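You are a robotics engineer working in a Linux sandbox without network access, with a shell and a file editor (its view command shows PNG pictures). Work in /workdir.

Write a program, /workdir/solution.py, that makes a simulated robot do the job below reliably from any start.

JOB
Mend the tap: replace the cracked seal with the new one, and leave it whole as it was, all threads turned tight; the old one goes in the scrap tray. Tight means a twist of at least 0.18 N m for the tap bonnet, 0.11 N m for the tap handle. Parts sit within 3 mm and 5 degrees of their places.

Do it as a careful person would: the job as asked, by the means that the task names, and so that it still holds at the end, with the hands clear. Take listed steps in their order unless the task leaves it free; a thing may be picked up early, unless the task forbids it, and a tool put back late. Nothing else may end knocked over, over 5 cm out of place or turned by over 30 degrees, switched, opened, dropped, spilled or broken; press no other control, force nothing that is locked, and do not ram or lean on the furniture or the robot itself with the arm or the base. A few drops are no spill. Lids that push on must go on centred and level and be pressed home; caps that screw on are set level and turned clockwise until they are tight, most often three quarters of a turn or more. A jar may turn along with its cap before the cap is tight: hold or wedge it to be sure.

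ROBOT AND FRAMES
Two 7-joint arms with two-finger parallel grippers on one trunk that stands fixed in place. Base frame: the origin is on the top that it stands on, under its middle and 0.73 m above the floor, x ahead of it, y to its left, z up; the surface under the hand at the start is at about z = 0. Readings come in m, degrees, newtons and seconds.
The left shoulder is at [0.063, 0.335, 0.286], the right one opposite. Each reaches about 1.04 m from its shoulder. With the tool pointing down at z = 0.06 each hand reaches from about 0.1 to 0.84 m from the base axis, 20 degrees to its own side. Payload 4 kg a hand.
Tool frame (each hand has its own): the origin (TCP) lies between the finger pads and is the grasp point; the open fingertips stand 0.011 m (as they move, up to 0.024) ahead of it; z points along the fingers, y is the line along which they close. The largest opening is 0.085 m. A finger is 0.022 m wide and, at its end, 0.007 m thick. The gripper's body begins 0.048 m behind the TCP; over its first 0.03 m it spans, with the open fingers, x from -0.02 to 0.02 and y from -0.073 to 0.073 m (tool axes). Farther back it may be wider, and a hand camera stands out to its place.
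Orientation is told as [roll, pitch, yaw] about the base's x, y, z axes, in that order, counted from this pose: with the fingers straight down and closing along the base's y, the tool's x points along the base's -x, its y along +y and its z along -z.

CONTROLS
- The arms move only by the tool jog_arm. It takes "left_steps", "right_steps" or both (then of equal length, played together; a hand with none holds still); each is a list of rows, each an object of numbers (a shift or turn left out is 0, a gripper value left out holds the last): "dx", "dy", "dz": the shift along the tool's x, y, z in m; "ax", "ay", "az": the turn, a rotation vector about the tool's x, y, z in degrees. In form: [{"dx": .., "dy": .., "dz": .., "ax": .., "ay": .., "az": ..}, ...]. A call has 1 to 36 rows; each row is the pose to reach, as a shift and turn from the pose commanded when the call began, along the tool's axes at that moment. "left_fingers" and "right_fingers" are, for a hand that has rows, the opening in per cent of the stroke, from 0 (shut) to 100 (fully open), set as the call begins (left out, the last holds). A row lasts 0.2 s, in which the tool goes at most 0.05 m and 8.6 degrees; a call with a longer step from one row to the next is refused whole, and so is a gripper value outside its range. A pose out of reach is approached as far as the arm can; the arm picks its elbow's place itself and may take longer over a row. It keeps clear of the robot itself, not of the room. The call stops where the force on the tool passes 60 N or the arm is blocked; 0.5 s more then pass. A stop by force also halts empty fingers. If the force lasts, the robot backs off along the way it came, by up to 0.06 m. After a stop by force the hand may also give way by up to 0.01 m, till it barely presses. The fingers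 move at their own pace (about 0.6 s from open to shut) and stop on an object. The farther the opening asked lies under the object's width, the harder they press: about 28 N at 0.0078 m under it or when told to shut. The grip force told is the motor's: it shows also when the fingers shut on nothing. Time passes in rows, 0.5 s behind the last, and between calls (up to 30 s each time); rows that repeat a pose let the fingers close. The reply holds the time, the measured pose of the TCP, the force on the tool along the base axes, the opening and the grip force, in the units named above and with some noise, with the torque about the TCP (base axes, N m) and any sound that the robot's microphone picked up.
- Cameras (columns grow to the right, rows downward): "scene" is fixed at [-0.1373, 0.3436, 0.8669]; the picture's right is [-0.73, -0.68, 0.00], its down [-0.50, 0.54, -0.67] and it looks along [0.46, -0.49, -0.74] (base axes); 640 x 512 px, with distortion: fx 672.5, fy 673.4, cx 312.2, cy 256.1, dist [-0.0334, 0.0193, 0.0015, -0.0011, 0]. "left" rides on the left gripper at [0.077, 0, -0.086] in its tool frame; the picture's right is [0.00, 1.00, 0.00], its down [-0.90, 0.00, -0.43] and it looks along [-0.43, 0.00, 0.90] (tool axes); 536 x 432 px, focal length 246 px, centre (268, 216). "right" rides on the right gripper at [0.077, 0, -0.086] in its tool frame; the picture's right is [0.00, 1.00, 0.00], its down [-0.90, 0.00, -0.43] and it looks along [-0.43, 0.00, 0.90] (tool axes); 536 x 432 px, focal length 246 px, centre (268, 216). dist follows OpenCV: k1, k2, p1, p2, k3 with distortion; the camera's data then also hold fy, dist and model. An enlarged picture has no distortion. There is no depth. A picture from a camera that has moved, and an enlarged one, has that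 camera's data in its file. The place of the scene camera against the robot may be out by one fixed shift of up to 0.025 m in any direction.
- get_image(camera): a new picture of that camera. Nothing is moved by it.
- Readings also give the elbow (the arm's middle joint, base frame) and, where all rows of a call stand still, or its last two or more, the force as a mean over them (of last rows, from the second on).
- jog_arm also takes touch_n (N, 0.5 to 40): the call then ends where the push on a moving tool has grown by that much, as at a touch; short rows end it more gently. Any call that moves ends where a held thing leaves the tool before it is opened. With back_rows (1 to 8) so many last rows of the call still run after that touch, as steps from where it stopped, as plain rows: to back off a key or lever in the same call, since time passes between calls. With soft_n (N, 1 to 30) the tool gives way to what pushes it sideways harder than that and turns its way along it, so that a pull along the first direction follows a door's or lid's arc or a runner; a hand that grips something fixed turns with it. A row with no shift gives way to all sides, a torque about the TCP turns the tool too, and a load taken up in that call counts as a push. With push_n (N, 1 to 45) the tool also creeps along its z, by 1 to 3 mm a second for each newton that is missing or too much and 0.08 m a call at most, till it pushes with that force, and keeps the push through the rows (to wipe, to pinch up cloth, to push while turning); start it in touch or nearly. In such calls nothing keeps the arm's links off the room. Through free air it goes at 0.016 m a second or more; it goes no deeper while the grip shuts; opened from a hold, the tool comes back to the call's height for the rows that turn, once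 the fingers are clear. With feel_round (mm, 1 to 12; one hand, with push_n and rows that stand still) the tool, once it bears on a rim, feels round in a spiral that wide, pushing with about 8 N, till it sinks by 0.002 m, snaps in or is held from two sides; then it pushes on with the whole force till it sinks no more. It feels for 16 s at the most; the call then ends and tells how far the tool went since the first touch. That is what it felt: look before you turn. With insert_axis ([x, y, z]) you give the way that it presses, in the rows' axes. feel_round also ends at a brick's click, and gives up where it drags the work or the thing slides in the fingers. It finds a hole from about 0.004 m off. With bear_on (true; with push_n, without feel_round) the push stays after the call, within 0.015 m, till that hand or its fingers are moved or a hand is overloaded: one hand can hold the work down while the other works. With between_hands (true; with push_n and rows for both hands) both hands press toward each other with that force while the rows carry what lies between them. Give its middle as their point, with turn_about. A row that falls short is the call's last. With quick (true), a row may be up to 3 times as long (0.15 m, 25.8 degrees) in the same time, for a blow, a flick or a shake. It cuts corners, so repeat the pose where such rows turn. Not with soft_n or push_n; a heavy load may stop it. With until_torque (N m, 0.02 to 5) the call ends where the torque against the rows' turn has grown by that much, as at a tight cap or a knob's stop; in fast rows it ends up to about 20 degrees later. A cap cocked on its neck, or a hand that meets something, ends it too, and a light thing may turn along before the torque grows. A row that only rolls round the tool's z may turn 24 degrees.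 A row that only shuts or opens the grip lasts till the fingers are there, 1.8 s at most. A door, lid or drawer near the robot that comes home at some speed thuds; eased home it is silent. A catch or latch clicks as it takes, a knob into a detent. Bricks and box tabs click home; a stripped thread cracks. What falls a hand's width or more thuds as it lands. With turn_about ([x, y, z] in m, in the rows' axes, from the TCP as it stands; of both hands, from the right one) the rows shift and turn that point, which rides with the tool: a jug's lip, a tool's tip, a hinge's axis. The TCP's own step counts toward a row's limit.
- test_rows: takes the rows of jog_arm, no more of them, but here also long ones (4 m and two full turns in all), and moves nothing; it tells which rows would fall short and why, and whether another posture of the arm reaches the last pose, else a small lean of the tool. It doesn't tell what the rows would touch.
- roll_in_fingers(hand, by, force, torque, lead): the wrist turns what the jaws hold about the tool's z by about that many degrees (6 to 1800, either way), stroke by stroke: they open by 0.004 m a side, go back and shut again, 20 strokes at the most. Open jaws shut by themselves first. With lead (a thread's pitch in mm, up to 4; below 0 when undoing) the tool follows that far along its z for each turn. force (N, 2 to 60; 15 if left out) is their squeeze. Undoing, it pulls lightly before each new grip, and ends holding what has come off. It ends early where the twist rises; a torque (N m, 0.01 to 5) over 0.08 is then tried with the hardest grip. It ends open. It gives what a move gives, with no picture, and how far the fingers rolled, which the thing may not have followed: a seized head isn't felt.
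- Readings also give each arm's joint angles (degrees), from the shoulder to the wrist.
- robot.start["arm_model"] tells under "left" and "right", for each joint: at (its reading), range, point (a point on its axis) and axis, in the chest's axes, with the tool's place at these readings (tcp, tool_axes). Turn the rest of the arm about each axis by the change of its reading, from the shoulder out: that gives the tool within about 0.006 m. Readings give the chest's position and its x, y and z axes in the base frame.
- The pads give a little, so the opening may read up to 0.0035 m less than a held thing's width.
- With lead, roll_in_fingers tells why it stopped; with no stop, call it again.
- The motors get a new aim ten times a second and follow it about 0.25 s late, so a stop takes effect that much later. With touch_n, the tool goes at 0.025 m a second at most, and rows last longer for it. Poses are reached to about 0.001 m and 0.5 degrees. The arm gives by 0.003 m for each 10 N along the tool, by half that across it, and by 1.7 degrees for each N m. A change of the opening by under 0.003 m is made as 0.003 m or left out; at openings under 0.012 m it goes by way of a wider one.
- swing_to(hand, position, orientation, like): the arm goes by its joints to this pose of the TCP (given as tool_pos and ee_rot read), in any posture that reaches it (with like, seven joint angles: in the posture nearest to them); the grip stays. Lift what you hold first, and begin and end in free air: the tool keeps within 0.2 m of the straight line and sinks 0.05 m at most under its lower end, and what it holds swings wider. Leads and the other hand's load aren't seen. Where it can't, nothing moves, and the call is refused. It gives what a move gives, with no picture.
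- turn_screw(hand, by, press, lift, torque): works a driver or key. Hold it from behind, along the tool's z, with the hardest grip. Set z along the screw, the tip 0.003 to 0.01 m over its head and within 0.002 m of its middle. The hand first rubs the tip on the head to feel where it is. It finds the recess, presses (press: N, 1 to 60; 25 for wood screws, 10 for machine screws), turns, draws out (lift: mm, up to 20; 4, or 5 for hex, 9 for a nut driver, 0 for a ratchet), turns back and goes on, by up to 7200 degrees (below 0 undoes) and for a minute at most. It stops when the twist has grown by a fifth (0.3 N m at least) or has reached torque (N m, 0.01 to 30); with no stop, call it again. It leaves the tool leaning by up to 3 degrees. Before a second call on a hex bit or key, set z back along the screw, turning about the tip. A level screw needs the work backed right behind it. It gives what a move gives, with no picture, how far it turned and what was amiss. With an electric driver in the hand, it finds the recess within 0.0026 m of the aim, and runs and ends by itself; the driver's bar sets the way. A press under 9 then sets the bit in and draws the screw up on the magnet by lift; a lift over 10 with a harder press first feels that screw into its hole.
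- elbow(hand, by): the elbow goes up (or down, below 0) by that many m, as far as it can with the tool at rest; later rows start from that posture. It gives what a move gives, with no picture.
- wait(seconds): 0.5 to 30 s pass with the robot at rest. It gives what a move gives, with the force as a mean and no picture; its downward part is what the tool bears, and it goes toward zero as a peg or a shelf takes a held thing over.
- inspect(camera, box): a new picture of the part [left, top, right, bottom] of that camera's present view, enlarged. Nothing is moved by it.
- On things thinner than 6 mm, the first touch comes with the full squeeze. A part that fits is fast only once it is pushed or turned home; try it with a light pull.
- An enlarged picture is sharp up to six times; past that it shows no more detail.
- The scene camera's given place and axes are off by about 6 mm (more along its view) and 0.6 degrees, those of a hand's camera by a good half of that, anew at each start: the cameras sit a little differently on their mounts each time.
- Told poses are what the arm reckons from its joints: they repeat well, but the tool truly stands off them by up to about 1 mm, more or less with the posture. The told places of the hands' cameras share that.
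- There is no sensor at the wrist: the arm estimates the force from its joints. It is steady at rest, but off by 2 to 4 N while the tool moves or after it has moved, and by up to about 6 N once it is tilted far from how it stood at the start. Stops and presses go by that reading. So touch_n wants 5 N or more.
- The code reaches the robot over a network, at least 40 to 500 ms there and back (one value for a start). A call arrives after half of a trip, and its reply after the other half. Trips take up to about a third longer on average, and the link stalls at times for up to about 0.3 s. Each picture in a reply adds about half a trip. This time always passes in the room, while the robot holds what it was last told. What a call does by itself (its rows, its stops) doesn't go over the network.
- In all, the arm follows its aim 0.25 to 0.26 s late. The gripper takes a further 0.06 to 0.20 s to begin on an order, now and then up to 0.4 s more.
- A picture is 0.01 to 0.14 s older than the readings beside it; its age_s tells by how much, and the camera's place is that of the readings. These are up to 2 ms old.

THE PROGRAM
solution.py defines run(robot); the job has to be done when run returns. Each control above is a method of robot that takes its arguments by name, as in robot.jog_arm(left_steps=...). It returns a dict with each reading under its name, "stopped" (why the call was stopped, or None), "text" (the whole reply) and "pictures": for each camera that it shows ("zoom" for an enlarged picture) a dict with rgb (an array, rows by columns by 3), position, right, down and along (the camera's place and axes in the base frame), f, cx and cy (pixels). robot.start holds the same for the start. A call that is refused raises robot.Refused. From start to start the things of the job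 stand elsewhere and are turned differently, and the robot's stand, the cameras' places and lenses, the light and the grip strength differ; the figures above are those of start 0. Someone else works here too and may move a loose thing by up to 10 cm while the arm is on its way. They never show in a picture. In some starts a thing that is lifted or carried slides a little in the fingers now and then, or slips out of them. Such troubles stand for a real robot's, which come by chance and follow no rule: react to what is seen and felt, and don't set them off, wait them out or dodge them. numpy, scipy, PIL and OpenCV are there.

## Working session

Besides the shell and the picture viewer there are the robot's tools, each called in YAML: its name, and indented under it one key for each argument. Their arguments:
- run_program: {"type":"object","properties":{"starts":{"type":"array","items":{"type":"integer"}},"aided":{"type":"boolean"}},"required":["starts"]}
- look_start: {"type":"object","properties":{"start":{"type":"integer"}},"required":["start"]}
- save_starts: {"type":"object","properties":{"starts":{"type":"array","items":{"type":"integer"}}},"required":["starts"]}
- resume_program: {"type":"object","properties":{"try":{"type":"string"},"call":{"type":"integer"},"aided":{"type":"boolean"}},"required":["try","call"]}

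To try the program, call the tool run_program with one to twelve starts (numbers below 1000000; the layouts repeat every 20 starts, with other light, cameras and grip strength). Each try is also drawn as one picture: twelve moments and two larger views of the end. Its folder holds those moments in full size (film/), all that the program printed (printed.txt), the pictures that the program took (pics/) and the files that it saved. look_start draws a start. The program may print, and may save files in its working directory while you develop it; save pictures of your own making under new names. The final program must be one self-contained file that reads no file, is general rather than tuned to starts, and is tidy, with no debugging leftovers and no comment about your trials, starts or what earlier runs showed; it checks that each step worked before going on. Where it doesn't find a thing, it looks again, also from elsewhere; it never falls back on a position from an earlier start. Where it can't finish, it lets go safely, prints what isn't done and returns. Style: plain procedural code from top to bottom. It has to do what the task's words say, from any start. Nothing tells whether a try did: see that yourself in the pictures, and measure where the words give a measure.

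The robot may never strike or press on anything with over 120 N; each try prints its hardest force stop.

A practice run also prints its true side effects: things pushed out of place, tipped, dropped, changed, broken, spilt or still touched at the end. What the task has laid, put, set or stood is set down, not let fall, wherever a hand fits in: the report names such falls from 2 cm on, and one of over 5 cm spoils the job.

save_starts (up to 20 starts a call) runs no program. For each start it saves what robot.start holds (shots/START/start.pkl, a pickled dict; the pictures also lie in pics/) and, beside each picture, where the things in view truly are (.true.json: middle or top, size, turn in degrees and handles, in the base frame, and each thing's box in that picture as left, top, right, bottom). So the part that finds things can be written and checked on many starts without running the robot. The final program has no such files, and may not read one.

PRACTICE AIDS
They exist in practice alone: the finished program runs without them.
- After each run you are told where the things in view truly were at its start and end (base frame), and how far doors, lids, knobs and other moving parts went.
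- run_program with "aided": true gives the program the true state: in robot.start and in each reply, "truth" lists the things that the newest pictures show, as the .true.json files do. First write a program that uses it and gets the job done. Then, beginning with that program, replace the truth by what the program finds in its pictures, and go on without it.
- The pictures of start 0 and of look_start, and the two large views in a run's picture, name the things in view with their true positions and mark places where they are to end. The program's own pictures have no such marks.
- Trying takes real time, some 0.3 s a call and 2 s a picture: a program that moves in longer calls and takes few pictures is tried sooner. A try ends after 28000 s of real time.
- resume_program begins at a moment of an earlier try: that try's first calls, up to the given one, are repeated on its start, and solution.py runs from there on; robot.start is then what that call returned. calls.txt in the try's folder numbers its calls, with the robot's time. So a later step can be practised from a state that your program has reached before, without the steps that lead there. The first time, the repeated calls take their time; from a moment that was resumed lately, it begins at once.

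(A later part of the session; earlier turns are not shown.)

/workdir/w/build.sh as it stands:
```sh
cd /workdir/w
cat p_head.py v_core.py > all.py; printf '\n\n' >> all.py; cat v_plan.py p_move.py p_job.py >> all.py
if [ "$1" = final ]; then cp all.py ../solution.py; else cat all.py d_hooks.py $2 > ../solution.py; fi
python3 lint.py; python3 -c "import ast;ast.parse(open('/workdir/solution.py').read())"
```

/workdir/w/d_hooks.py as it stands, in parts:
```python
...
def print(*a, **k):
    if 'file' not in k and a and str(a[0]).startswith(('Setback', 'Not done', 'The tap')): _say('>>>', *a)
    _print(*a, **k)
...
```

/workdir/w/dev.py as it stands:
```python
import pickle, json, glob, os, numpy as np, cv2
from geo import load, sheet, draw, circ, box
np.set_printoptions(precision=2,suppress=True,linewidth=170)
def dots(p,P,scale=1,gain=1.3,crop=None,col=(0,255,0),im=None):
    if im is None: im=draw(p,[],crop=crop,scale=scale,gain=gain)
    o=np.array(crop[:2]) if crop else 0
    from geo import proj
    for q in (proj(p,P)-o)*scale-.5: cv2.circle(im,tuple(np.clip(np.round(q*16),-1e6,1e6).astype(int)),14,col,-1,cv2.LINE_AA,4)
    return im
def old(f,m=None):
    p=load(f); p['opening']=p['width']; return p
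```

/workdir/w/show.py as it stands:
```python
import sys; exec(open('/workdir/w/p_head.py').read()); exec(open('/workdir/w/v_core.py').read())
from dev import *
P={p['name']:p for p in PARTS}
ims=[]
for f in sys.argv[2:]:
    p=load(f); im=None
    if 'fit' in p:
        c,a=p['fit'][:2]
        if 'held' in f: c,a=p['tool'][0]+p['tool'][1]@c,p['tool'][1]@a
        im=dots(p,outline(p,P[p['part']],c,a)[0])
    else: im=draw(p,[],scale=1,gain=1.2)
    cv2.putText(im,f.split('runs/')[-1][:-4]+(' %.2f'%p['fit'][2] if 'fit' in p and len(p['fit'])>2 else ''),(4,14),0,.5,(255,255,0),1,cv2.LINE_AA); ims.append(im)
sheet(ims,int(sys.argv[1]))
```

```bash
cd /workdir/w && python3 - <<'E'
import re
for f in ('v_plan.py',):
    s=open(f).read()
    print(repr(s[-60:]))
print(repr(open('p_move.py').read()[:80]))
s=open('v_plan.py').read().rstrip('\n')+'\n'
m=open('p_move.py').read()
lead=len(m)-len(m.lstrip('\n'))
open('v_plan.py','w').write(s+'\n'*max(0,2-lead))
E
sh build.sh final; grep -n -B1 -A1 -P '^$' ../solution.py >/dev/null; python3 - <<'E'
import re
s=open('/workdir/solution.py').read()
print([s[:m.start()].count('\n') for m in re.finditer(r'\n{4,}',s)], max(map(len,s.splitlines())))
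print(re.findall(r'open\(|pickle|truth|DEV|import \w+|print\(.*',s))
E
cp ../solution.py final_v1.py
```

```text
'und_cells(places[-1], apart)] = -np.inf\n    return places\n\n\n'
'\n\n# ---------------------------------------------------------------- moving an a'
undefined set() unused {None} long [] lines 1614
[] 126
['import cv2', 'import numpy', 'import least_squares', 'import Rotation', "print(f'Setback: {problem}.')", "print('Not done: ' + ', '.join(undone) + '.' if undone else 'The tap is mended.')", "print(f'Setback while withdrawing: {problem}.')"]
```

run_program:
  starts: [210,211,212,213,214,215,216,217,218,219,220,221]

```text
start 210: the program ran to its end; ended at 751 s after 382 calls; force stops 0; side effects: none; picture: runs/070_start210/film.png
truly, at the start (base frame, m): new seal middle [0.353, 0.289, 0.006], turned -47.0 degrees; tap bonnet middle [0.27, 0.03, 0.089], turned -90.0 degrees; tap handle middle [0.27, 0.03, 0.154], turned -90.0 degrees; drip scrap top [0.282, -0.272, 0.004], turned -61.0 degrees; leaflet middle [0.502, -0.308, 0.133], turned -90.0 degrees; handle rest middle [0.243, -0.113, 0.017], turned -91.0 degrees
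truly, at the end (base frame, m): tap bonnet middle [0.27, 0.03, 0.089], turned 2.0 degrees; tap handle middle [0.27, 0.03, 0.154], turned -83.0 degrees; cracked seal middle [0.285, -0.271, 0.01], turned -90.0 degrees; drip scrap top [0.282, -0.272, 0.004], turned -61.0 degrees
Setback: the new seal has slipped out of the fingers.
The tap is mended.

start 211: the program ran to its end; ended at 682 s after 351 calls; force stops 0; side effects: none; picture: runs/070_start211/film.png
truly, at the start (base frame, m): new seal middle [0.153, 0.238, 0.006], turned 155.0 degrees; tap bonnet middle [0.27, 0.13, 0.089], turned -90.0 degrees; tap handle middle [0.27, 0.13, 0.154], turned -90.0 degrees; drip scrap top [0.226, -0.207, 0.004], turned -71.0 degrees; handle rest middle [0.251, -0.037, 0.017], turned -74.0 degrees; leaflet middle [0.521, -0.218, 0.133], turned -73.0 degrees; scrap tray middle [0.226, -0.207, 0.013], turned -71.0 degrees
truly, at the end (base frame, m): tap bonnet middle [0.27, 0.13, 0.089], turned -109.0 degrees; tap handle middle [0.27, 0.13, 0.154], turned -83.0 degrees; cracked seal middle [0.228, -0.206, 0.01], turned -105.0 degrees; drip scrap top [0.226, -0.207, 0.004], turned -71.0 degrees
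The tap is mended.

start 212: the program ran to its end; ended at 745 s after 356 calls; force stops 0; side effects: none; picture: runs/070_start212/film.png
truly, at the start (base frame, m): new seal middle [0.102, 0.173, 0.006], turned 116.0 degrees; tap bonnet middle [0.17, 0.13, 0.089], turned -90.0 degrees; tap handle middle [0.17, 0.13, 0.154], turned -90.0 degrees; drip scrap top [0.216, -0.16, 0.004], turned -123.0 degrees; tap spares carton middle [0.46, 0.55, 0.028], turned -98.0 degrees; leaflet middle [0.455, -0.241, 0.133], turned -82.0 degrees
truly, at the end (base frame, m): tap bonnet middle [0.17, 0.13, 0.089], turned -108.0 degrees; tap handle middle [0.17, 0.13, 0.154], turned -81.0 degrees; cracked seal middle [0.218, -0.162, 0.01], turned -105.0 degrees; drip scrap top [0.216, -0.161, 0.004], turned -123.0 degrees; tap spares carton middle [0.46, 0.55, 0.028], turned -98.0 degrees
The tap is mended.

start 213: the program ran to its end; ended at 691 s after 351 calls; force stops 0; side effects: none; picture: runs/070_start213/film.png
truly, at the start (base frame, m): new seal middle [0.243, 0.218, 0.006], turned -176.0 degrees; tap bonnet middle [0.27, 0.08, 0.089], turned -90.0 degrees; tap handle middle [0.27, 0.08, 0.154], turned -90.0 degrees; drip scrap top [0.245, -0.182, 0.004], turned -96.0 degrees; leaflet middle [0.496, -0.265, 0.133], turned -95.0 degrees; handle rest middle [0.204, -0.049, 0.017], turned -76.0 degrees; scrap tray middle [0.245, -0.182, 0.013], turned -96.0 degrees; tap spares carton middle [0.56, 0.5, 0.028], turned -98.0 degrees
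truly, at the end (base frame, m): tap bonnet middle [0.27, 0.08, 0.089], turned -107.0 degrees; tap handle middle [0.27, 0.08, 0.154], turned -82.0 degrees; cracked seal middle [0.249, -0.181, 0.01], turned -90.0 degrees; drip scrap top [0.245, -0.182, 0.004], turned -96.0 degrees
The tap is mended.

start 214: the program ran to its end; ended at 666 s after 360 calls; force stops 0; side effects: none; picture: runs/070_start214/film.png
truly, at the start (base frame, m): new seal middle [0.311, 0.221, 0.006], turned -112.0 degrees; tap bonnet middle [0.17, 0.18, 0.089], turned -90.0 degrees; tap handle middle [0.17, 0.18, 0.154], turned -90.0 degrees; drip scrap top [0.189, -0.107, 0.004], turned -72.0 degrees; tap spares carton middle [0.46, 0.6, 0.028], turned -98.0 degrees; leaflet middle [0.481, -0.196, 0.133], turned -87.0 degrees
truly, at the end (base frame, m): new seal middle [0.169, 0.18, 0.091], turned 22.0 degrees; tap bonnet middle [0.17, 0.18, 0.089], turned -107.0 degrees; tap handle middle [0.17, 0.18, 0.154], turned -86.0 degrees; drip scrap top [0.189, -0.107, 0.004], turned -72.0 degrees; tap spares carton middle [0.46, 0.6, 0.028], turned -98.0 degrees
The tap is mended.

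start 215: the program ran to its end; ended at 645 s after 335 calls; force stops 0; side effects: none; picture: runs/070_start215/film.png
truly, at the start (base frame, m): new seal middle [0.312, 0.2, 0.006], turned 49.0 degrees; tap bonnet middle [0.32, 0.08, 0.089], turned -90.0 degrees; tap handle middle [0.32, 0.08, 0.154], turned -90.0 degrees; drip scrap top [0.245, -0.197, 0.004], turned -86.0 degrees; handle rest middle [0.25, -0.041, 0.017], turned -77.0 degrees; scrap tray middle [0.245, -0.197, 0.013], turned -86.0 degrees; leaflet middle [0.565, -0.288, 0.133], turned -83.0 degrees
truly, at the end (base frame, m): tap bonnet middle [0.32, 0.08, 0.089], turned -104.0 degrees; tap handle middle [0.32, 0.08, 0.154], turned -81.0 degrees; cracked seal middle [0.247, -0.198, 0.01], turned -120.0 degrees; drip scrap top [0.245, -0.197, 0.004], turned -86.0 degrees
The tap is mended.

start 216: the program ran to its end; ended at 745 s after 390 calls; force stops 0; side effects: none; picture: runs/070_start216/film.png
truly, at the start (base frame, m): new seal middle [0.311, 0.286, 0.006], turned -171.0 degrees; tap bonnet middle [0.17, 0.13, 0.089], turned -90.0 degrees; tap handle middle [0.17, 0.13, 0.154], turned -90.0 degrees; drip scrap top [0.209, -0.21, 0.004], turned -111.0 degrees; leaflet middle [0.424, -0.154, 0.133], turned -94.0 degrees
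truly, at the end (base frame, m): tap bonnet middle [0.17, 0.13, 0.089], turned 8.0 degrees; tap handle middle [0.17, 0.13, 0.154], turned 31.0 degrees; cracked seal middle [0.209, -0.212, 0.01], turned -87.0 degrees; drip scrap top [0.209, -0.211, 0.004], turned -111.0 degrees; tap spares carton middle [0.46, 0.55, 0.028], turned -98.0 degrees
The tap is mended.

start 217: the program ran to its end; ended at 880 s after 374 calls; force stops 0; side effects: none; picture: runs/070_start217/film.png
truly, at the start (base frame, m): new seal middle [0.138, 0.263, 0.006], turned 29.0 degrees; tap bonnet middle [0.22, 0.18, 0.089], turned -90.0 degrees; tap handle middle [0.22, 0.18, 0.154], turned -90.0 degrees; drip scrap top [0.246, -0.161, 0.004], turned -70.0 degrees; leaflet middle [0.479, -0.09, 0.133], turned -98.0 degrees
truly, at the end (base frame, m): new seal middle [0.219, 0.18, 0.091], turned 179.0 degrees; tap bonnet middle [0.22, 0.18, 0.089], turned 31.0 degrees; tap handle middle [0.22, 0.18, 0.154], turned -95.0 degrees; cracked seal middle [0.248, -0.16, 0.01], turned -105.0 degrees; drip scrap top [0.246, -0.161, 0.004], turned -70.0 degrees
Setback: the bonnet has slipped out of the fingers.
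The tap is mended.

start 218: the program ran to its end; ended at 740 s after 390 calls; force stops 0; side effects: none; picture: runs/070_start218/film.png
truly, at the start (base frame, m): new seal middle [0.344, 0.264, 0.006], turned -58.0 degrees; tap bonnet middle [0.32, 0.08, 0.089], turned -90.0 degrees; tap handle middle [0.32, 0.08, 0.154], turned -90.0 degrees; drip scrap top [0.303, -0.243, 0.004], turned -125.0 degrees
truly, at the end (base frame, m): new seal middle [0.319, 0.08, 0.091], turned -9.0 degrees; tap bonnet middle [0.32, 0.08, 0.089], turned -105.0 degrees; tap handle middle [0.32, 0.08, 0.154], turned -84.0 degrees; cracked seal middle [0.305, -0.243, 0.01], turned -120.0 degrees; drip scrap top [0.303, -0.244, 0.004], turned -125.0 degrees
Setback: the new seal is not where it should be.
The tap is mended.

start 219: the program ran to its end; ended at 738 s after 339 calls; force stops 0; side effects: none; picture: runs/070_start219/film.png
truly, at the start (base frame, m): new seal middle [0.168, 0.253, 0.006], turned 86.0 degrees; tap bonnet middle [0.22, 0.08, 0.089], turned -90.0 degrees; tap handle middle [0.22, 0.08, 0.154], turned -90.0 degrees; drip scrap top [0.252, -0.236, 0.004], turned -99.0 degrees; leaflet middle [0.494, -0.272, 0.133], turned -106.0 degrees
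truly, at the end (base frame, m): tap bonnet middle [0.22, 0.08, 0.089], turned 5.0 degrees; tap handle middle [0.22, 0.08, 0.154], turned -88.0 degrees; cracked seal middle [0.251, -0.237, 0.01], turned -89.0 degrees; drip scrap top [0.252, -0.236, 0.004], turned -99.0 degrees
The tap is mended.

start 220: the program ran to its end; ended at 769 s after 358 calls; force stops 0; side effects: none; picture: runs/070_start220/film.png
truly, at the start (base frame, m): new seal middle [0.259, 0.038, 0.006], turned -177.0 degrees; tap bonnet middle [0.32, 0.13, 0.089], turned -90.0 degrees; tap handle middle [0.32, 0.13, 0.154], turned -90.0 degrees; drip scrap top [0.244, -0.181, 0.004], turned -76.0 degrees; leaflet middle [0.535, -0.191, 0.133], turned -84.0 degrees; handle rest middle [0.338, -0.011, 0.017], turned -69.0 degrees; scrap tray middle [0.244, -0.181, 0.013], turned -76.0 degrees
truly, at the end (base frame, m): tap bonnet middle [0.32, 0.13, 0.089], turned 17.0 degrees; tap handle middle [0.32, 0.13, 0.154], turned -88.0 degrees; cracked seal middle [0.247, -0.18, 0.01], turned -105.0 degrees; drip scrap top [0.244, -0.181, 0.004], turned -76.0 degrees
The tap is mended.

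start 221: the program ran to its end; ended at 867 s after 450 calls; force stops 0; side effects: none; picture: runs/070_start221/film.png
truly, at the start (base frame, m): new seal middle [0.312, 0.233, 0.006], turned -60.0 degrees; tap bonnet middle [0.27, 0.13, 0.089], turned -90.0 degrees; tap handle middle [0.27, 0.13, 0.154], turned -90.0 degrees; drip scrap top [0.258, -0.204, 0.004], turned -56.0 degrees; leaflet middle [0.533, -0.205, 0.133], turned -101.0 degrees; scrap tray middle [0.258, -0.204, 0.013], turned -56.0 degrees; handle rest middle [0.189, 0.014, 0.017], turned -71.0 degrees
truly, at the end (base frame, m): new seal middle [0.27, 0.13, 0.091], turned 44.0 degrees; tap bonnet middle [0.27, 0.13, 0.089], turned -125.0 degrees; tap handle middle [0.27, 0.13, 0.154], turned -84.0 degrees; cracked seal middle [0.259, -0.203, 0.01], turned -90.0 degrees; drip scrap top [0.258, -0.204, 0.004], turned -56.0 degrees
Setback: the new seal has slipped out of the fingers.
Setback: the new seal has slipped out of the fingers.
Setback: the bonnet has slipped out of the fingers.
The tap is mended.
```

View /workdir/runs/070_start214/film.png

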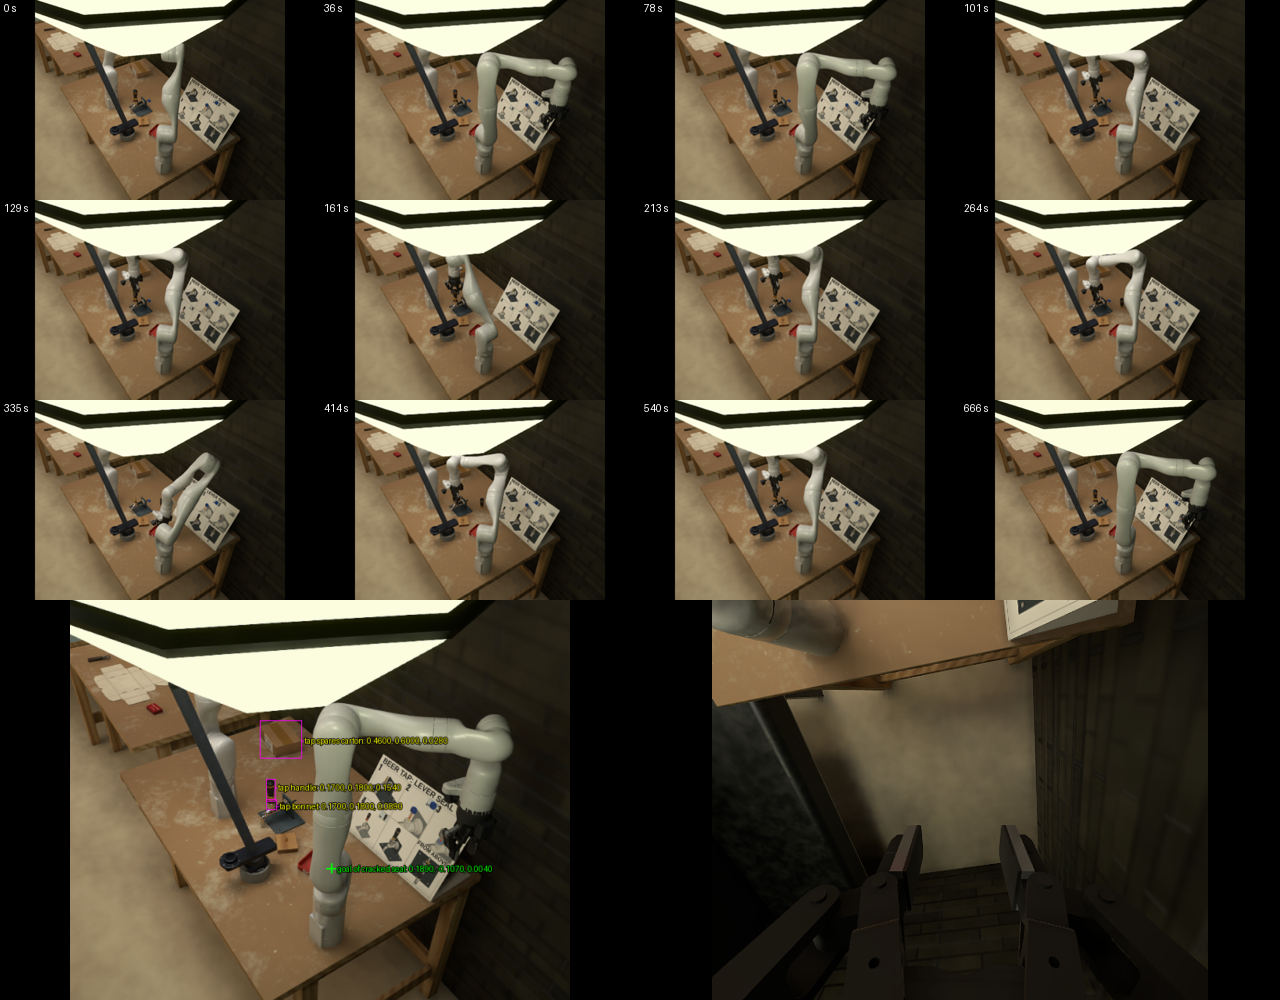

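View /workdir/runs/070_start221/film.png

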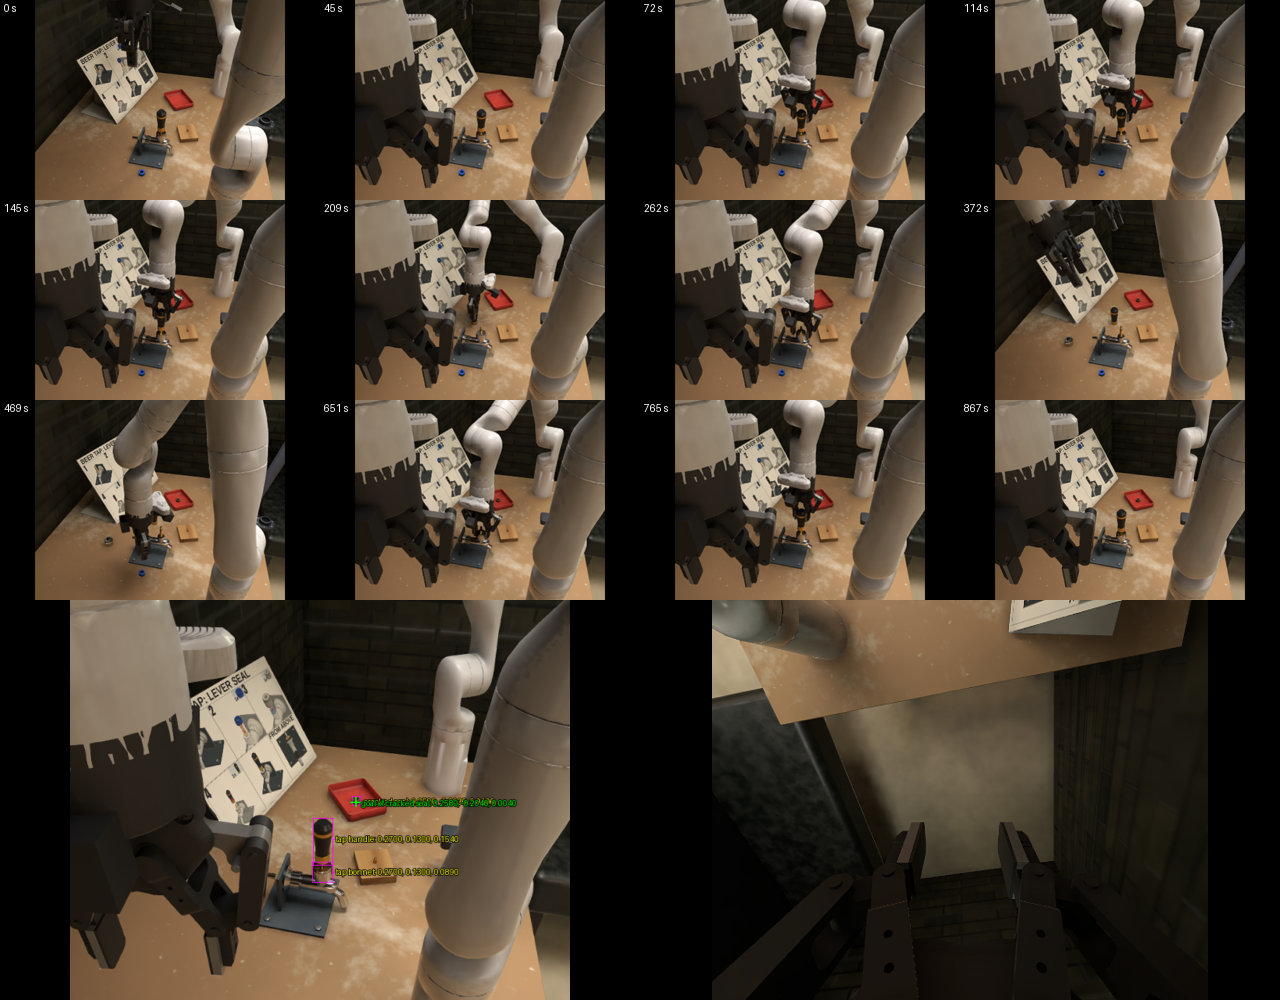

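```bash
cd /workdir/runs/070_start214 && ls pics | grep png | tr '\n' ' '; echo; grep -n -E "get_image|inspect" calls.txt | cut -c1-110 | sed -n 18,34p
```

```text
000_left.png 000_right.png 000_scene.png 003_right.png 006_left.png 008_right.png 010_left.png 015_left.png 016_zoom.png 023_right.png 024_zoom.png 029_right.png 032_left.png 034_right.png 036_left.png 040_right.png 044_left.png 050_zoom.png 126_zoom.png 131_zoom.png 170_zoom.png 172_zoom.png 177_zoom.png 181_zoom.png 184_zoom.png 189_zoom.png 192_zoom.png 193_right.png 198_zoom.png 199_right.png 202_zoom.png 205_zoom.png 211_zoom.png 214_zoom.png 220_zoom.png 225_zoom.png 228_zoom.png 233_zoom.png 236_zoom.png 238_zoom.png 312_zoom.png 316_zoom.png 319_zoom.png 325_zoom.png 328_zoom.png 403_zoom.png 
138:138 299.3 s inspect
140:140 301.1 s inspect
145:145 309.2 s inspect
148:148 313.1 s inspect
151:151 316.9 s inspect
156:156 322.6 s inspect
159:159 328.4 s inspect
160:160 328.5 s get_image
164:164 337.0 s inspect
165:165 337.2 s get_image
168:168 343.9 s inspect
171:171 347.5 s inspect
176:176 352.6 s inspect
179:179 358.9 s inspect
185:185 367.0 s inspect
189:189 371.4 s inspect
192:192 375.1 s inspect
```

```bash
cd /workdir/w && python3 show.py 2 ../runs/070_start214/pics/198_zoom.png ../runs/070_start214/pics/199_right.png
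```

```text
Traceback (most recent call last):
  File "/workdir/w/show.py", line 6, in <module>
    p=load(f); im=None
  File "/workdir/w/geo.py", line 3, in load
    def load(f): return pickle.load(open(f,'rb'))
                        ~~~~~~~~~~~^^^^^^^^^^^^^^
_pickle.UnpicklingError: A load persistent id instruction was encountered, but no persistent_load function was specified.
```

View /workdir/w/m.png

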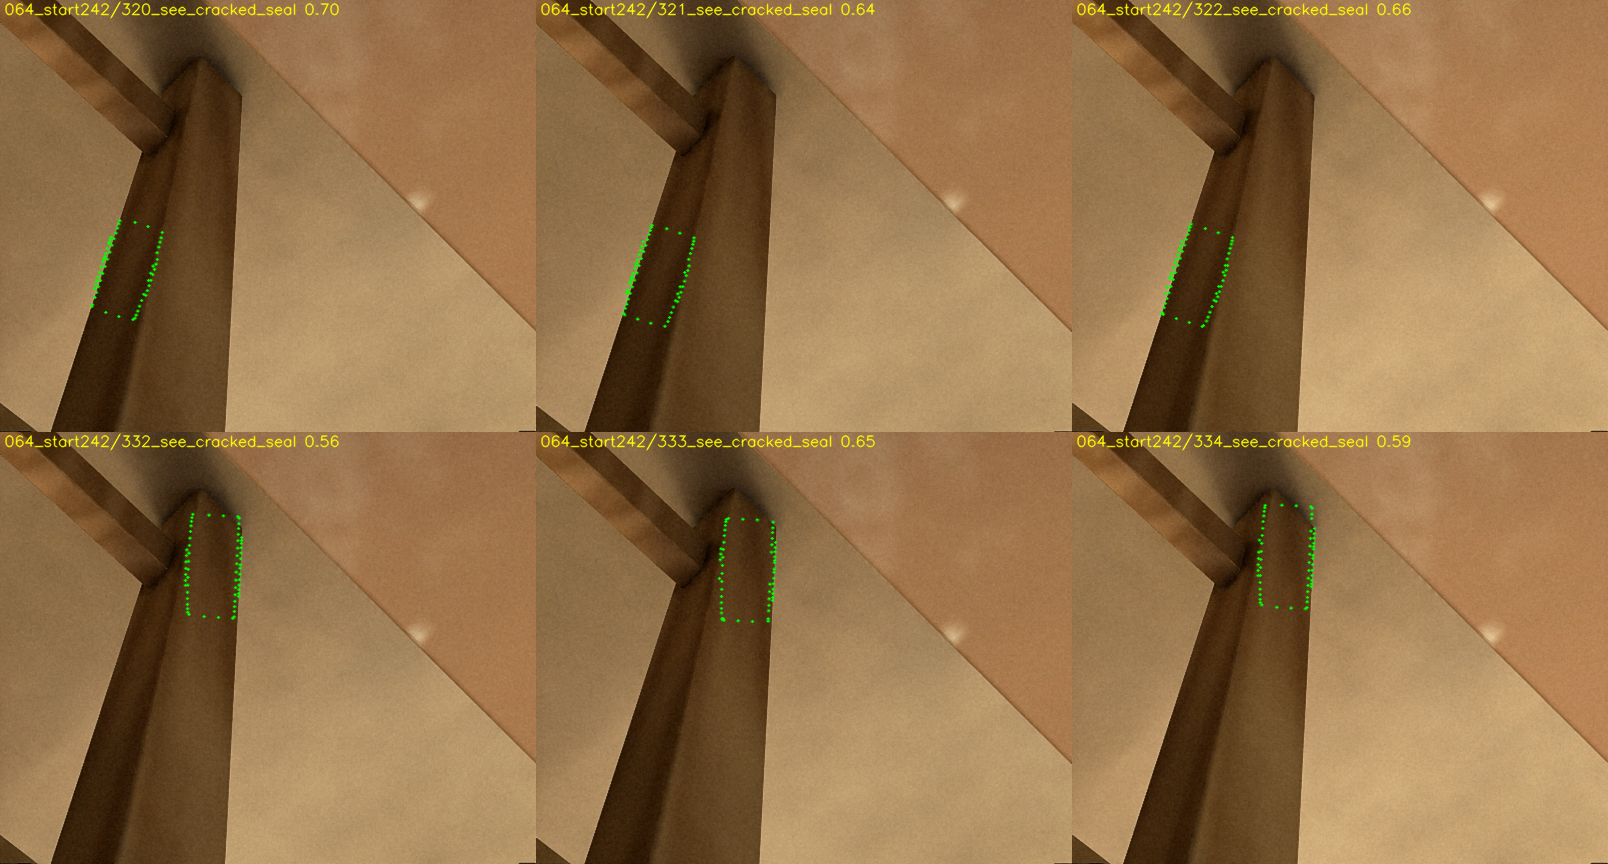

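View /workdir/runs/070_start214/pics/199_right.png

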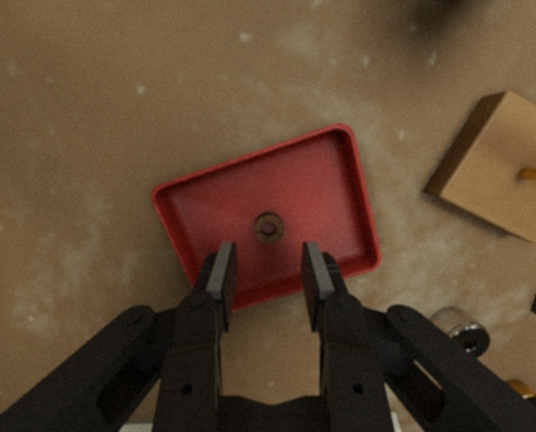

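run_program:
  starts: [322,223,224,225,226,227,288,229,342,308,243,244]

```text
start 322: the program ran to its end; ended at 643 s after 335 calls; force stops 0; side effects: none; picture: runs/071_start322/film.png
truly, at the start (base frame, m): new seal middle [0.249, 0.154, 0.006], turned -32.0 degrees; tap bonnet middle [0.12, -0.02, 0.089], turned -90.0 degrees; tap handle middle [0.12, -0.02, 0.154], turned -90.0 degrees; drip scrap top [0.18, -0.334, 0.004], turned -97.0 degrees; leaflet middle [0.383, -0.314, 0.133], turned -81.0 degrees; scrap tray middle [0.18, -0.334, 0.013], turned -97.0 degrees; handle rest middle [0.182, -0.191, 0.017], turned -110.0 degrees
truly, at the end (base frame, m): tap bonnet middle [0.12, -0.02, 0.089], turned 10.0 degrees; tap handle middle [0.12, -0.02, 0.154], turned -87.0 degrees; cracked seal middle [0.178, -0.333, 0.01], turned 60.0 degrees; drip scrap top [0.18, -0.334, 0.004], turned -97.0 degrees; leaflet middle [0.383, -0.314, 0.133], turned -81.0 degrees; tap spares carton middle [0.41, 0.4, 0.028], turned -98.0 degrees
The tap is mended.

start 223: the program ran to its end; ended at 890 s after 427 calls; force stops 0; side effects: none; picture: runs/071_start223/film.png
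truly, at the start (base frame, m): new seal middle [0.355, 0.266, 0.006], turned 22.0 degrees; tap bonnet middle [0.32, 0.13, 0.089], turned -90.0 degrees; tap handle middle [0.32, 0.13, 0.154], turned -90.0 degrees; drip scrap top [0.354, -0.185, 0.004], turned -91.0 degrees; handle rest middle [0.329, -0.018, 0.017], turned -101.0 degrees; leaflet middle [0.536, -0.224, 0.133], turned -95.0 degrees; scrap tray middle [0.354, -0.185, 0.013], turned -91.0 degrees
truly, at the end (base frame, m): new seal middle [0.321, 0.13, 0.091], turned 22.0 degrees; tap bonnet middle [0.32, 0.13, 0.089], turned 74.0 degrees; tap handle middle [0.32, 0.13, 0.154], turned -73.0 degrees; cracked seal middle [0.358, -0.183, 0.01], turned -105.0 degrees; drip scrap top [0.354, -0.184, 0.004], turned -91.0 degrees
Setback: the handle has slipped out of the fingers.
Setback: the handle does not get down to its place.
Setback: the bonnet has slipped out of the fingers.
The tap is mended.

start 224: the program ran to its end; ended at 787 s after 372 calls; force stops 0; side effects: none; picture: runs/071_start224/film.png
truly, at the start (base frame, m): new seal middle [0.178, 0.309, 0.006], turned 58.0 degrees; tap bonnet middle [0.27, 0.08, 0.089], turned -90.0 degrees; tap handle middle [0.27, 0.08, 0.154], turned -90.0 degrees; drip scrap top [0.234, -0.219, 0.004], turned -86.0 degrees; leaflet middle [0.503, -0.262, 0.133], turned -99.0 degrees; handle rest middle [0.248, -0.087, 0.017], turned -94.0 degrees
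truly, at the end (base frame, m): tap bonnet middle [0.27, 0.08, 0.089], turned 138.0 degrees; tap handle middle [0.27, 0.08, 0.154], turned -81.0 degrees; cracked seal middle [0.238, -0.219, 0.01], turned -105.0 degrees; drip scrap top [0.234, -0.219, 0.004], turned -86.0 degrees
The tap is mended.

start 225: the program ran to its end; ended at 762 s after 372 calls; force stops 0; side effects: none; picture: runs/071_start225/film.png
truly, at the start (base frame, m): new seal middle [0.314, 0.225, 0.006], turned 98.0 degrees; tap bonnet middle [0.27, 0.03, 0.089], turned -90.0 degrees; tap handle middle [0.27, 0.03, 0.154], turned -90.0 degrees; drip scrap top [0.27, -0.26, 0.004], turned -102.0 degrees
truly, at the end (base frame, m): new seal middle [0.269, 0.03, 0.091], turned 100.0 degrees; tap bonnet middle [0.27, 0.03, 0.089], turned 8.0 degrees; tap handle middle [0.27, 0.03, 0.154], turned -86.0 degrees; cracked seal middle [0.273, -0.259, 0.01], turned -91.0 degrees; drip scrap top [0.27, -0.26, 0.004], turned -102.0 degrees; leaflet middle [0.504, -0.353, 0.133], turned -94.0 degrees
Setback: the bonnet is not where it should be.
The tap is mended.

start 226: the program ran to its end; ended at 720 s after 385 calls; force stops 0; side effects: none; picture: runs/071_start226/film.png
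truly, at the start (base frame, m): new seal middle [0.256, 0.282, 0.006], turned 162.0 degrees; tap bonnet middle [0.32, 0.08, 0.089], turned -90.0 degrees; tap handle middle [0.32, 0.08, 0.154], turned -90.0 degrees; drip scrap top [0.28, -0.257, 0.004], turned -82.0 degrees; leaflet middle [0.588, -0.209, 0.133], turned -91.0 degrees; handle rest middle [0.21, -0.053, 0.017], turned -53.0 degrees; scrap tray middle [0.28, -0.257, 0.013], turned -82.0 degrees
truly, at the end (base frame, m): tap bonnet middle [0.32, 0.08, 0.089], turned -148.0 degrees; tap handle middle [0.32, 0.08, 0.154], turned -87.0 degrees; cracked seal middle [0.281, -0.256, 0.01], turned -96.0 degrees; drip scrap top [0.28, -0.257, 0.004], turned -82.0 degrees
Setback: the cracked seal has slipped out of the fingers.
The tap is mended.

start 227: the program ran to its end; ended at 779 s after 389 calls; force stops 0; side effects: none; picture: runs/071_start227/film.png
truly, at the start (base frame, m): new seal middle [0.19, 0.024, 0.006], turned 89.0 degrees; tap bonnet middle [0.22, 0.13, 0.089], turned -90.0 degrees; tap handle middle [0.22, 0.13, 0.154], turned -90.0 degrees; drip scrap top [0.242, -0.185, 0.004], turned -63.0 degrees; leaflet middle [0.5, -0.232, 0.133], turned -93.0 degrees; handle rest middle [0.3, -0.019, 0.017], turned -110.0 degrees; scrap tray middle [0.242, -0.185, 0.013], turned -63.0 degrees
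truly, at the end (base frame, m): tap bonnet middle [0.22, 0.13, 0.089], turned -105.0 degrees; tap handle middle [0.22, 0.13, 0.154], turned -85.0 degrees; cracked seal middle [0.243, -0.186, 0.01], turned -90.0 degrees; drip scrap top [0.242, -0.185, 0.004], turned -63.0 degrees
The tap is mended.

start 288: the program ran to its end; ended at 728 s after 391 calls; force stops 0; side effects: none; picture: runs/071_start288/film.png
truly, at the start (base frame, m): new seal middle [0.065, 0.219, 0.006], turned -16.0 degrees; tap bonnet middle [0.17, 0.03, 0.089], turned -90.0 degrees; tap handle middle [0.17, 0.03, 0.154], turned -90.0 degrees; drip scrap top [0.077, -0.181, 0.004], turned -119.0 degrees; leaflet middle [0.419, -0.318, 0.133], turned -99.0 degrees; handle rest middle [0.227, -0.122, 0.017], turned -75.0 degrees; tap spares carton middle [0.46, 0.45, 0.028], turned -98.0 degrees
truly, at the end (base frame, m): tap bonnet middle [0.17, 0.03, 0.089], turned 6.0 degrees; tap handle middle [0.17, 0.03, 0.154], turned -83.0 degrees; cracked seal middle [0.081, -0.181, 0.01], turned -90.0 degrees; drip scrap top [0.077, -0.181, 0.004], turned -119.0 degrees; leaflet middle [0.419, -0.318, 0.133], turned -99.0 degrees; tap spares carton middle [0.46, 0.45, 0.028], turned -98.0 degrees
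The tap is mended.

start 229: the program ran to its end; ended at 571 s after 313 calls; force stops 0; side effects: drip bonnet is still touched; picture: runs/071_start229/film.png
truly, at the start (base frame, m): new seal middle [0.047, 0.095, 0.006], turned 36.0 degrees; tap bonnet middle [0.17, 0.08, 0.089], turned -90.0 degrees; tap handle middle [0.17, 0.08, 0.154], turned -90.0 degrees; drip scrap top [0.19, -0.242, 0.004], turned -66.0 degrees; leaflet middle [0.409, -0.267, 0.133], turned -88.0 degrees; handle rest middle [0.234, -0.048, 0.017], turned -92.0 degrees; scrap tray middle [0.19, -0.242, 0.013], turned -66.0 degrees
truly, at the end (base frame, m): new seal middle [0.17, 0.08, 0.092], turned 96.0 degrees; tap bonnet middle [0.389, 0.127, 0.233], turned -72.0 degrees; tap handle middle [0.226, 0.237, 0.04], turned -96.0 degrees; cracked seal middle [0.193, -0.241, 0.01], turned -134.0 degrees; drip scrap top [0.191, -0.241, 0.004], turned -66.0 degrees; handle rest middle [0.234, -0.048, 0.017], turned -92.0 degrees; leaflet middle [0.409, -0.267, 0.133], turned -88.0 degrees; tap spares carton middle [0.46, 0.5, 0.028], turned -98.0 degrees
Setback: the bonnet has slipped out of the fingers.
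Setback: the bonnet has slipped out of the fingers.
Setback: neither arm has a clear way to the place.
Setback: neither arm has a clear way to the place.
Setback: neither arm has a clear way to the place.
Setback: neither arm has a clear way to the place.
Setback: neither arm has a clear way to the place.
Setback: neither arm has a clear way to the place.
Setback: neither arm has a clear way to the place.
Setback: neither arm has a clear way to the place.
Not done: screw on the bonnet, screw on the handle.
Setback while withdrawing: neither arm has a clear way to the place.
Setback while withdrawing: neither arm has a clear way to the place.
Setback while withdrawing: neither arm has a clear way to the place.

start 342: the program ran to its end; ended at 728 s after 361 calls; force stops 0; side effects: none; picture: runs/071_start342/film.png
truly, at the start (base frame, m): new seal middle [0.249, 0.154, 0.006], turned -32.0 degrees; tap bonnet middle [0.12, -0.02, 0.089], turned -90.0 degrees; tap handle middle [0.12, -0.02, 0.154], turned -90.0 degrees; drip scrap top [0.18, -0.334, 0.004], turned -97.0 degrees; leaflet middle [0.383, -0.314, 0.133], turned -81.0 degrees
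truly, at the end (base frame, m): tap bonnet middle [0.12, -0.02, 0.089], turned -71.0 degrees; tap handle middle [0.12, -0.02, 0.154], turned -87.0 degrees; cracked seal middle [0.18, -0.333, 0.01], turned 60.0 degrees; drip scrap top [0.18, -0.334, 0.004], turned -97.0 degrees; leaflet middle [0.383, -0.314, 0.133], turned -81.0 degrees
Setback: the bonnet has slipped out of the fingers.
The tap is mended.

start 308: the program ran to its end; ended at 982 s after 536 calls; force stops 0; side effects: none; picture: runs/071_start308/film.png
truly, at the start (base frame, m): new seal middle [0.065, 0.219, 0.006], turned -16.0 degrees; tap bonnet middle [0.17, 0.03, 0.089], turned -90.0 degrees; tap handle middle [0.17, 0.03, 0.154], turned -90.0 degrees; drip scrap top [0.077, -0.181, 0.004], turned -119.0 degrees; leaflet middle [0.419, -0.318, 0.133], turned -99.0 degrees; handle rest middle [0.227, -0.122, 0.017], turned -75.0 degrees
truly, at the end (base frame, m): new seal middle [0.169, 0.03, 0.091], turned -61.0 degrees; tap bonnet middle [0.17, 0.03, 0.089], turned 93.0 degrees; tap handle middle [0.17, 0.03, 0.154], turned -77.0 degrees; cracked seal middle [0.08, -0.181, 0.01], turned -90.0 degrees; drip scrap top [0.077, -0.181, 0.004], turned -119.0 degrees; leaflet middle [0.419, -0.318, 0.133], turned -99.0 degrees; tap spares carton middle [0.46, 0.45, 0.028], turned -98.0 degrees
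Setback: the bonnet has slipped out of the fingers.
Setback: the bonnet is not where it should be.
Setback: the bonnet is not where it should be.
Setback: the bonnet has slipped out of the fingers.
The tap is mended.

start 243: the program ran to its end; ended at 769 s after 358 calls; force stops 0; side effects: none; picture: runs/071_start243/film.png
truly, at the start (base frame, m): new seal middle [0.355, 0.266, 0.006], turned 22.0 degrees; tap bonnet middle [0.32, 0.13, 0.089], turned -90.0 degrees; tap handle middle [0.32, 0.13, 0.154], turned -90.0 degrees; drip scrap top [0.354, -0.185, 0.004], turned -91.0 degrees; handle rest middle [0.329, -0.018, 0.017], turned -101.0 degrees; leaflet middle [0.536, -0.224, 0.133], turned -95.0 degrees; scrap tray middle [0.354, -0.185, 0.013], turned -91.0 degrees
truly, at the end (base frame, m): tap bonnet middle [0.32, 0.13, 0.089], turned -105.0 degrees; tap handle middle [0.32, 0.13, 0.154], turned -88.0 degrees; cracked seal middle [0.354, -0.186, 0.01], turned -90.0 degrees; drip scrap top [0.354, -0.185, 0.004], turned -91.0 degrees
The tap is mended.

start 244: the program ran to its end; ended at 723 s after 346 calls; force stops 0; side effects: none; picture: runs/071_start244/film.png
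truly, at the start (base frame, m): new seal middle [0.178, 0.309, 0.006], turned 58.0 degrees; tap bonnet middle [0.27, 0.08, 0.089], turned -90.0 degrees; tap handle middle [0.27, 0.08, 0.154], turned -90.0 degrees; drip scrap top [0.234, -0.219, 0.004], turned -86.0 degrees; leaflet middle [0.503, -0.262, 0.133], turned -99.0 degrees; handle rest middle [0.248, -0.087, 0.017], turned -94.0 degrees
truly, at the end (base frame, m): tap bonnet middle [0.27, 0.08, 0.089], turned -108.0 degrees; tap handle middle [0.27, 0.08, 0.154], turned -82.0 degrees; cracked seal middle [0.235, -0.219, 0.01], turned -105.0 degrees; drip scrap top [0.234, -0.219, 0.004], turned -86.0 degrees
The tap is mended.
```

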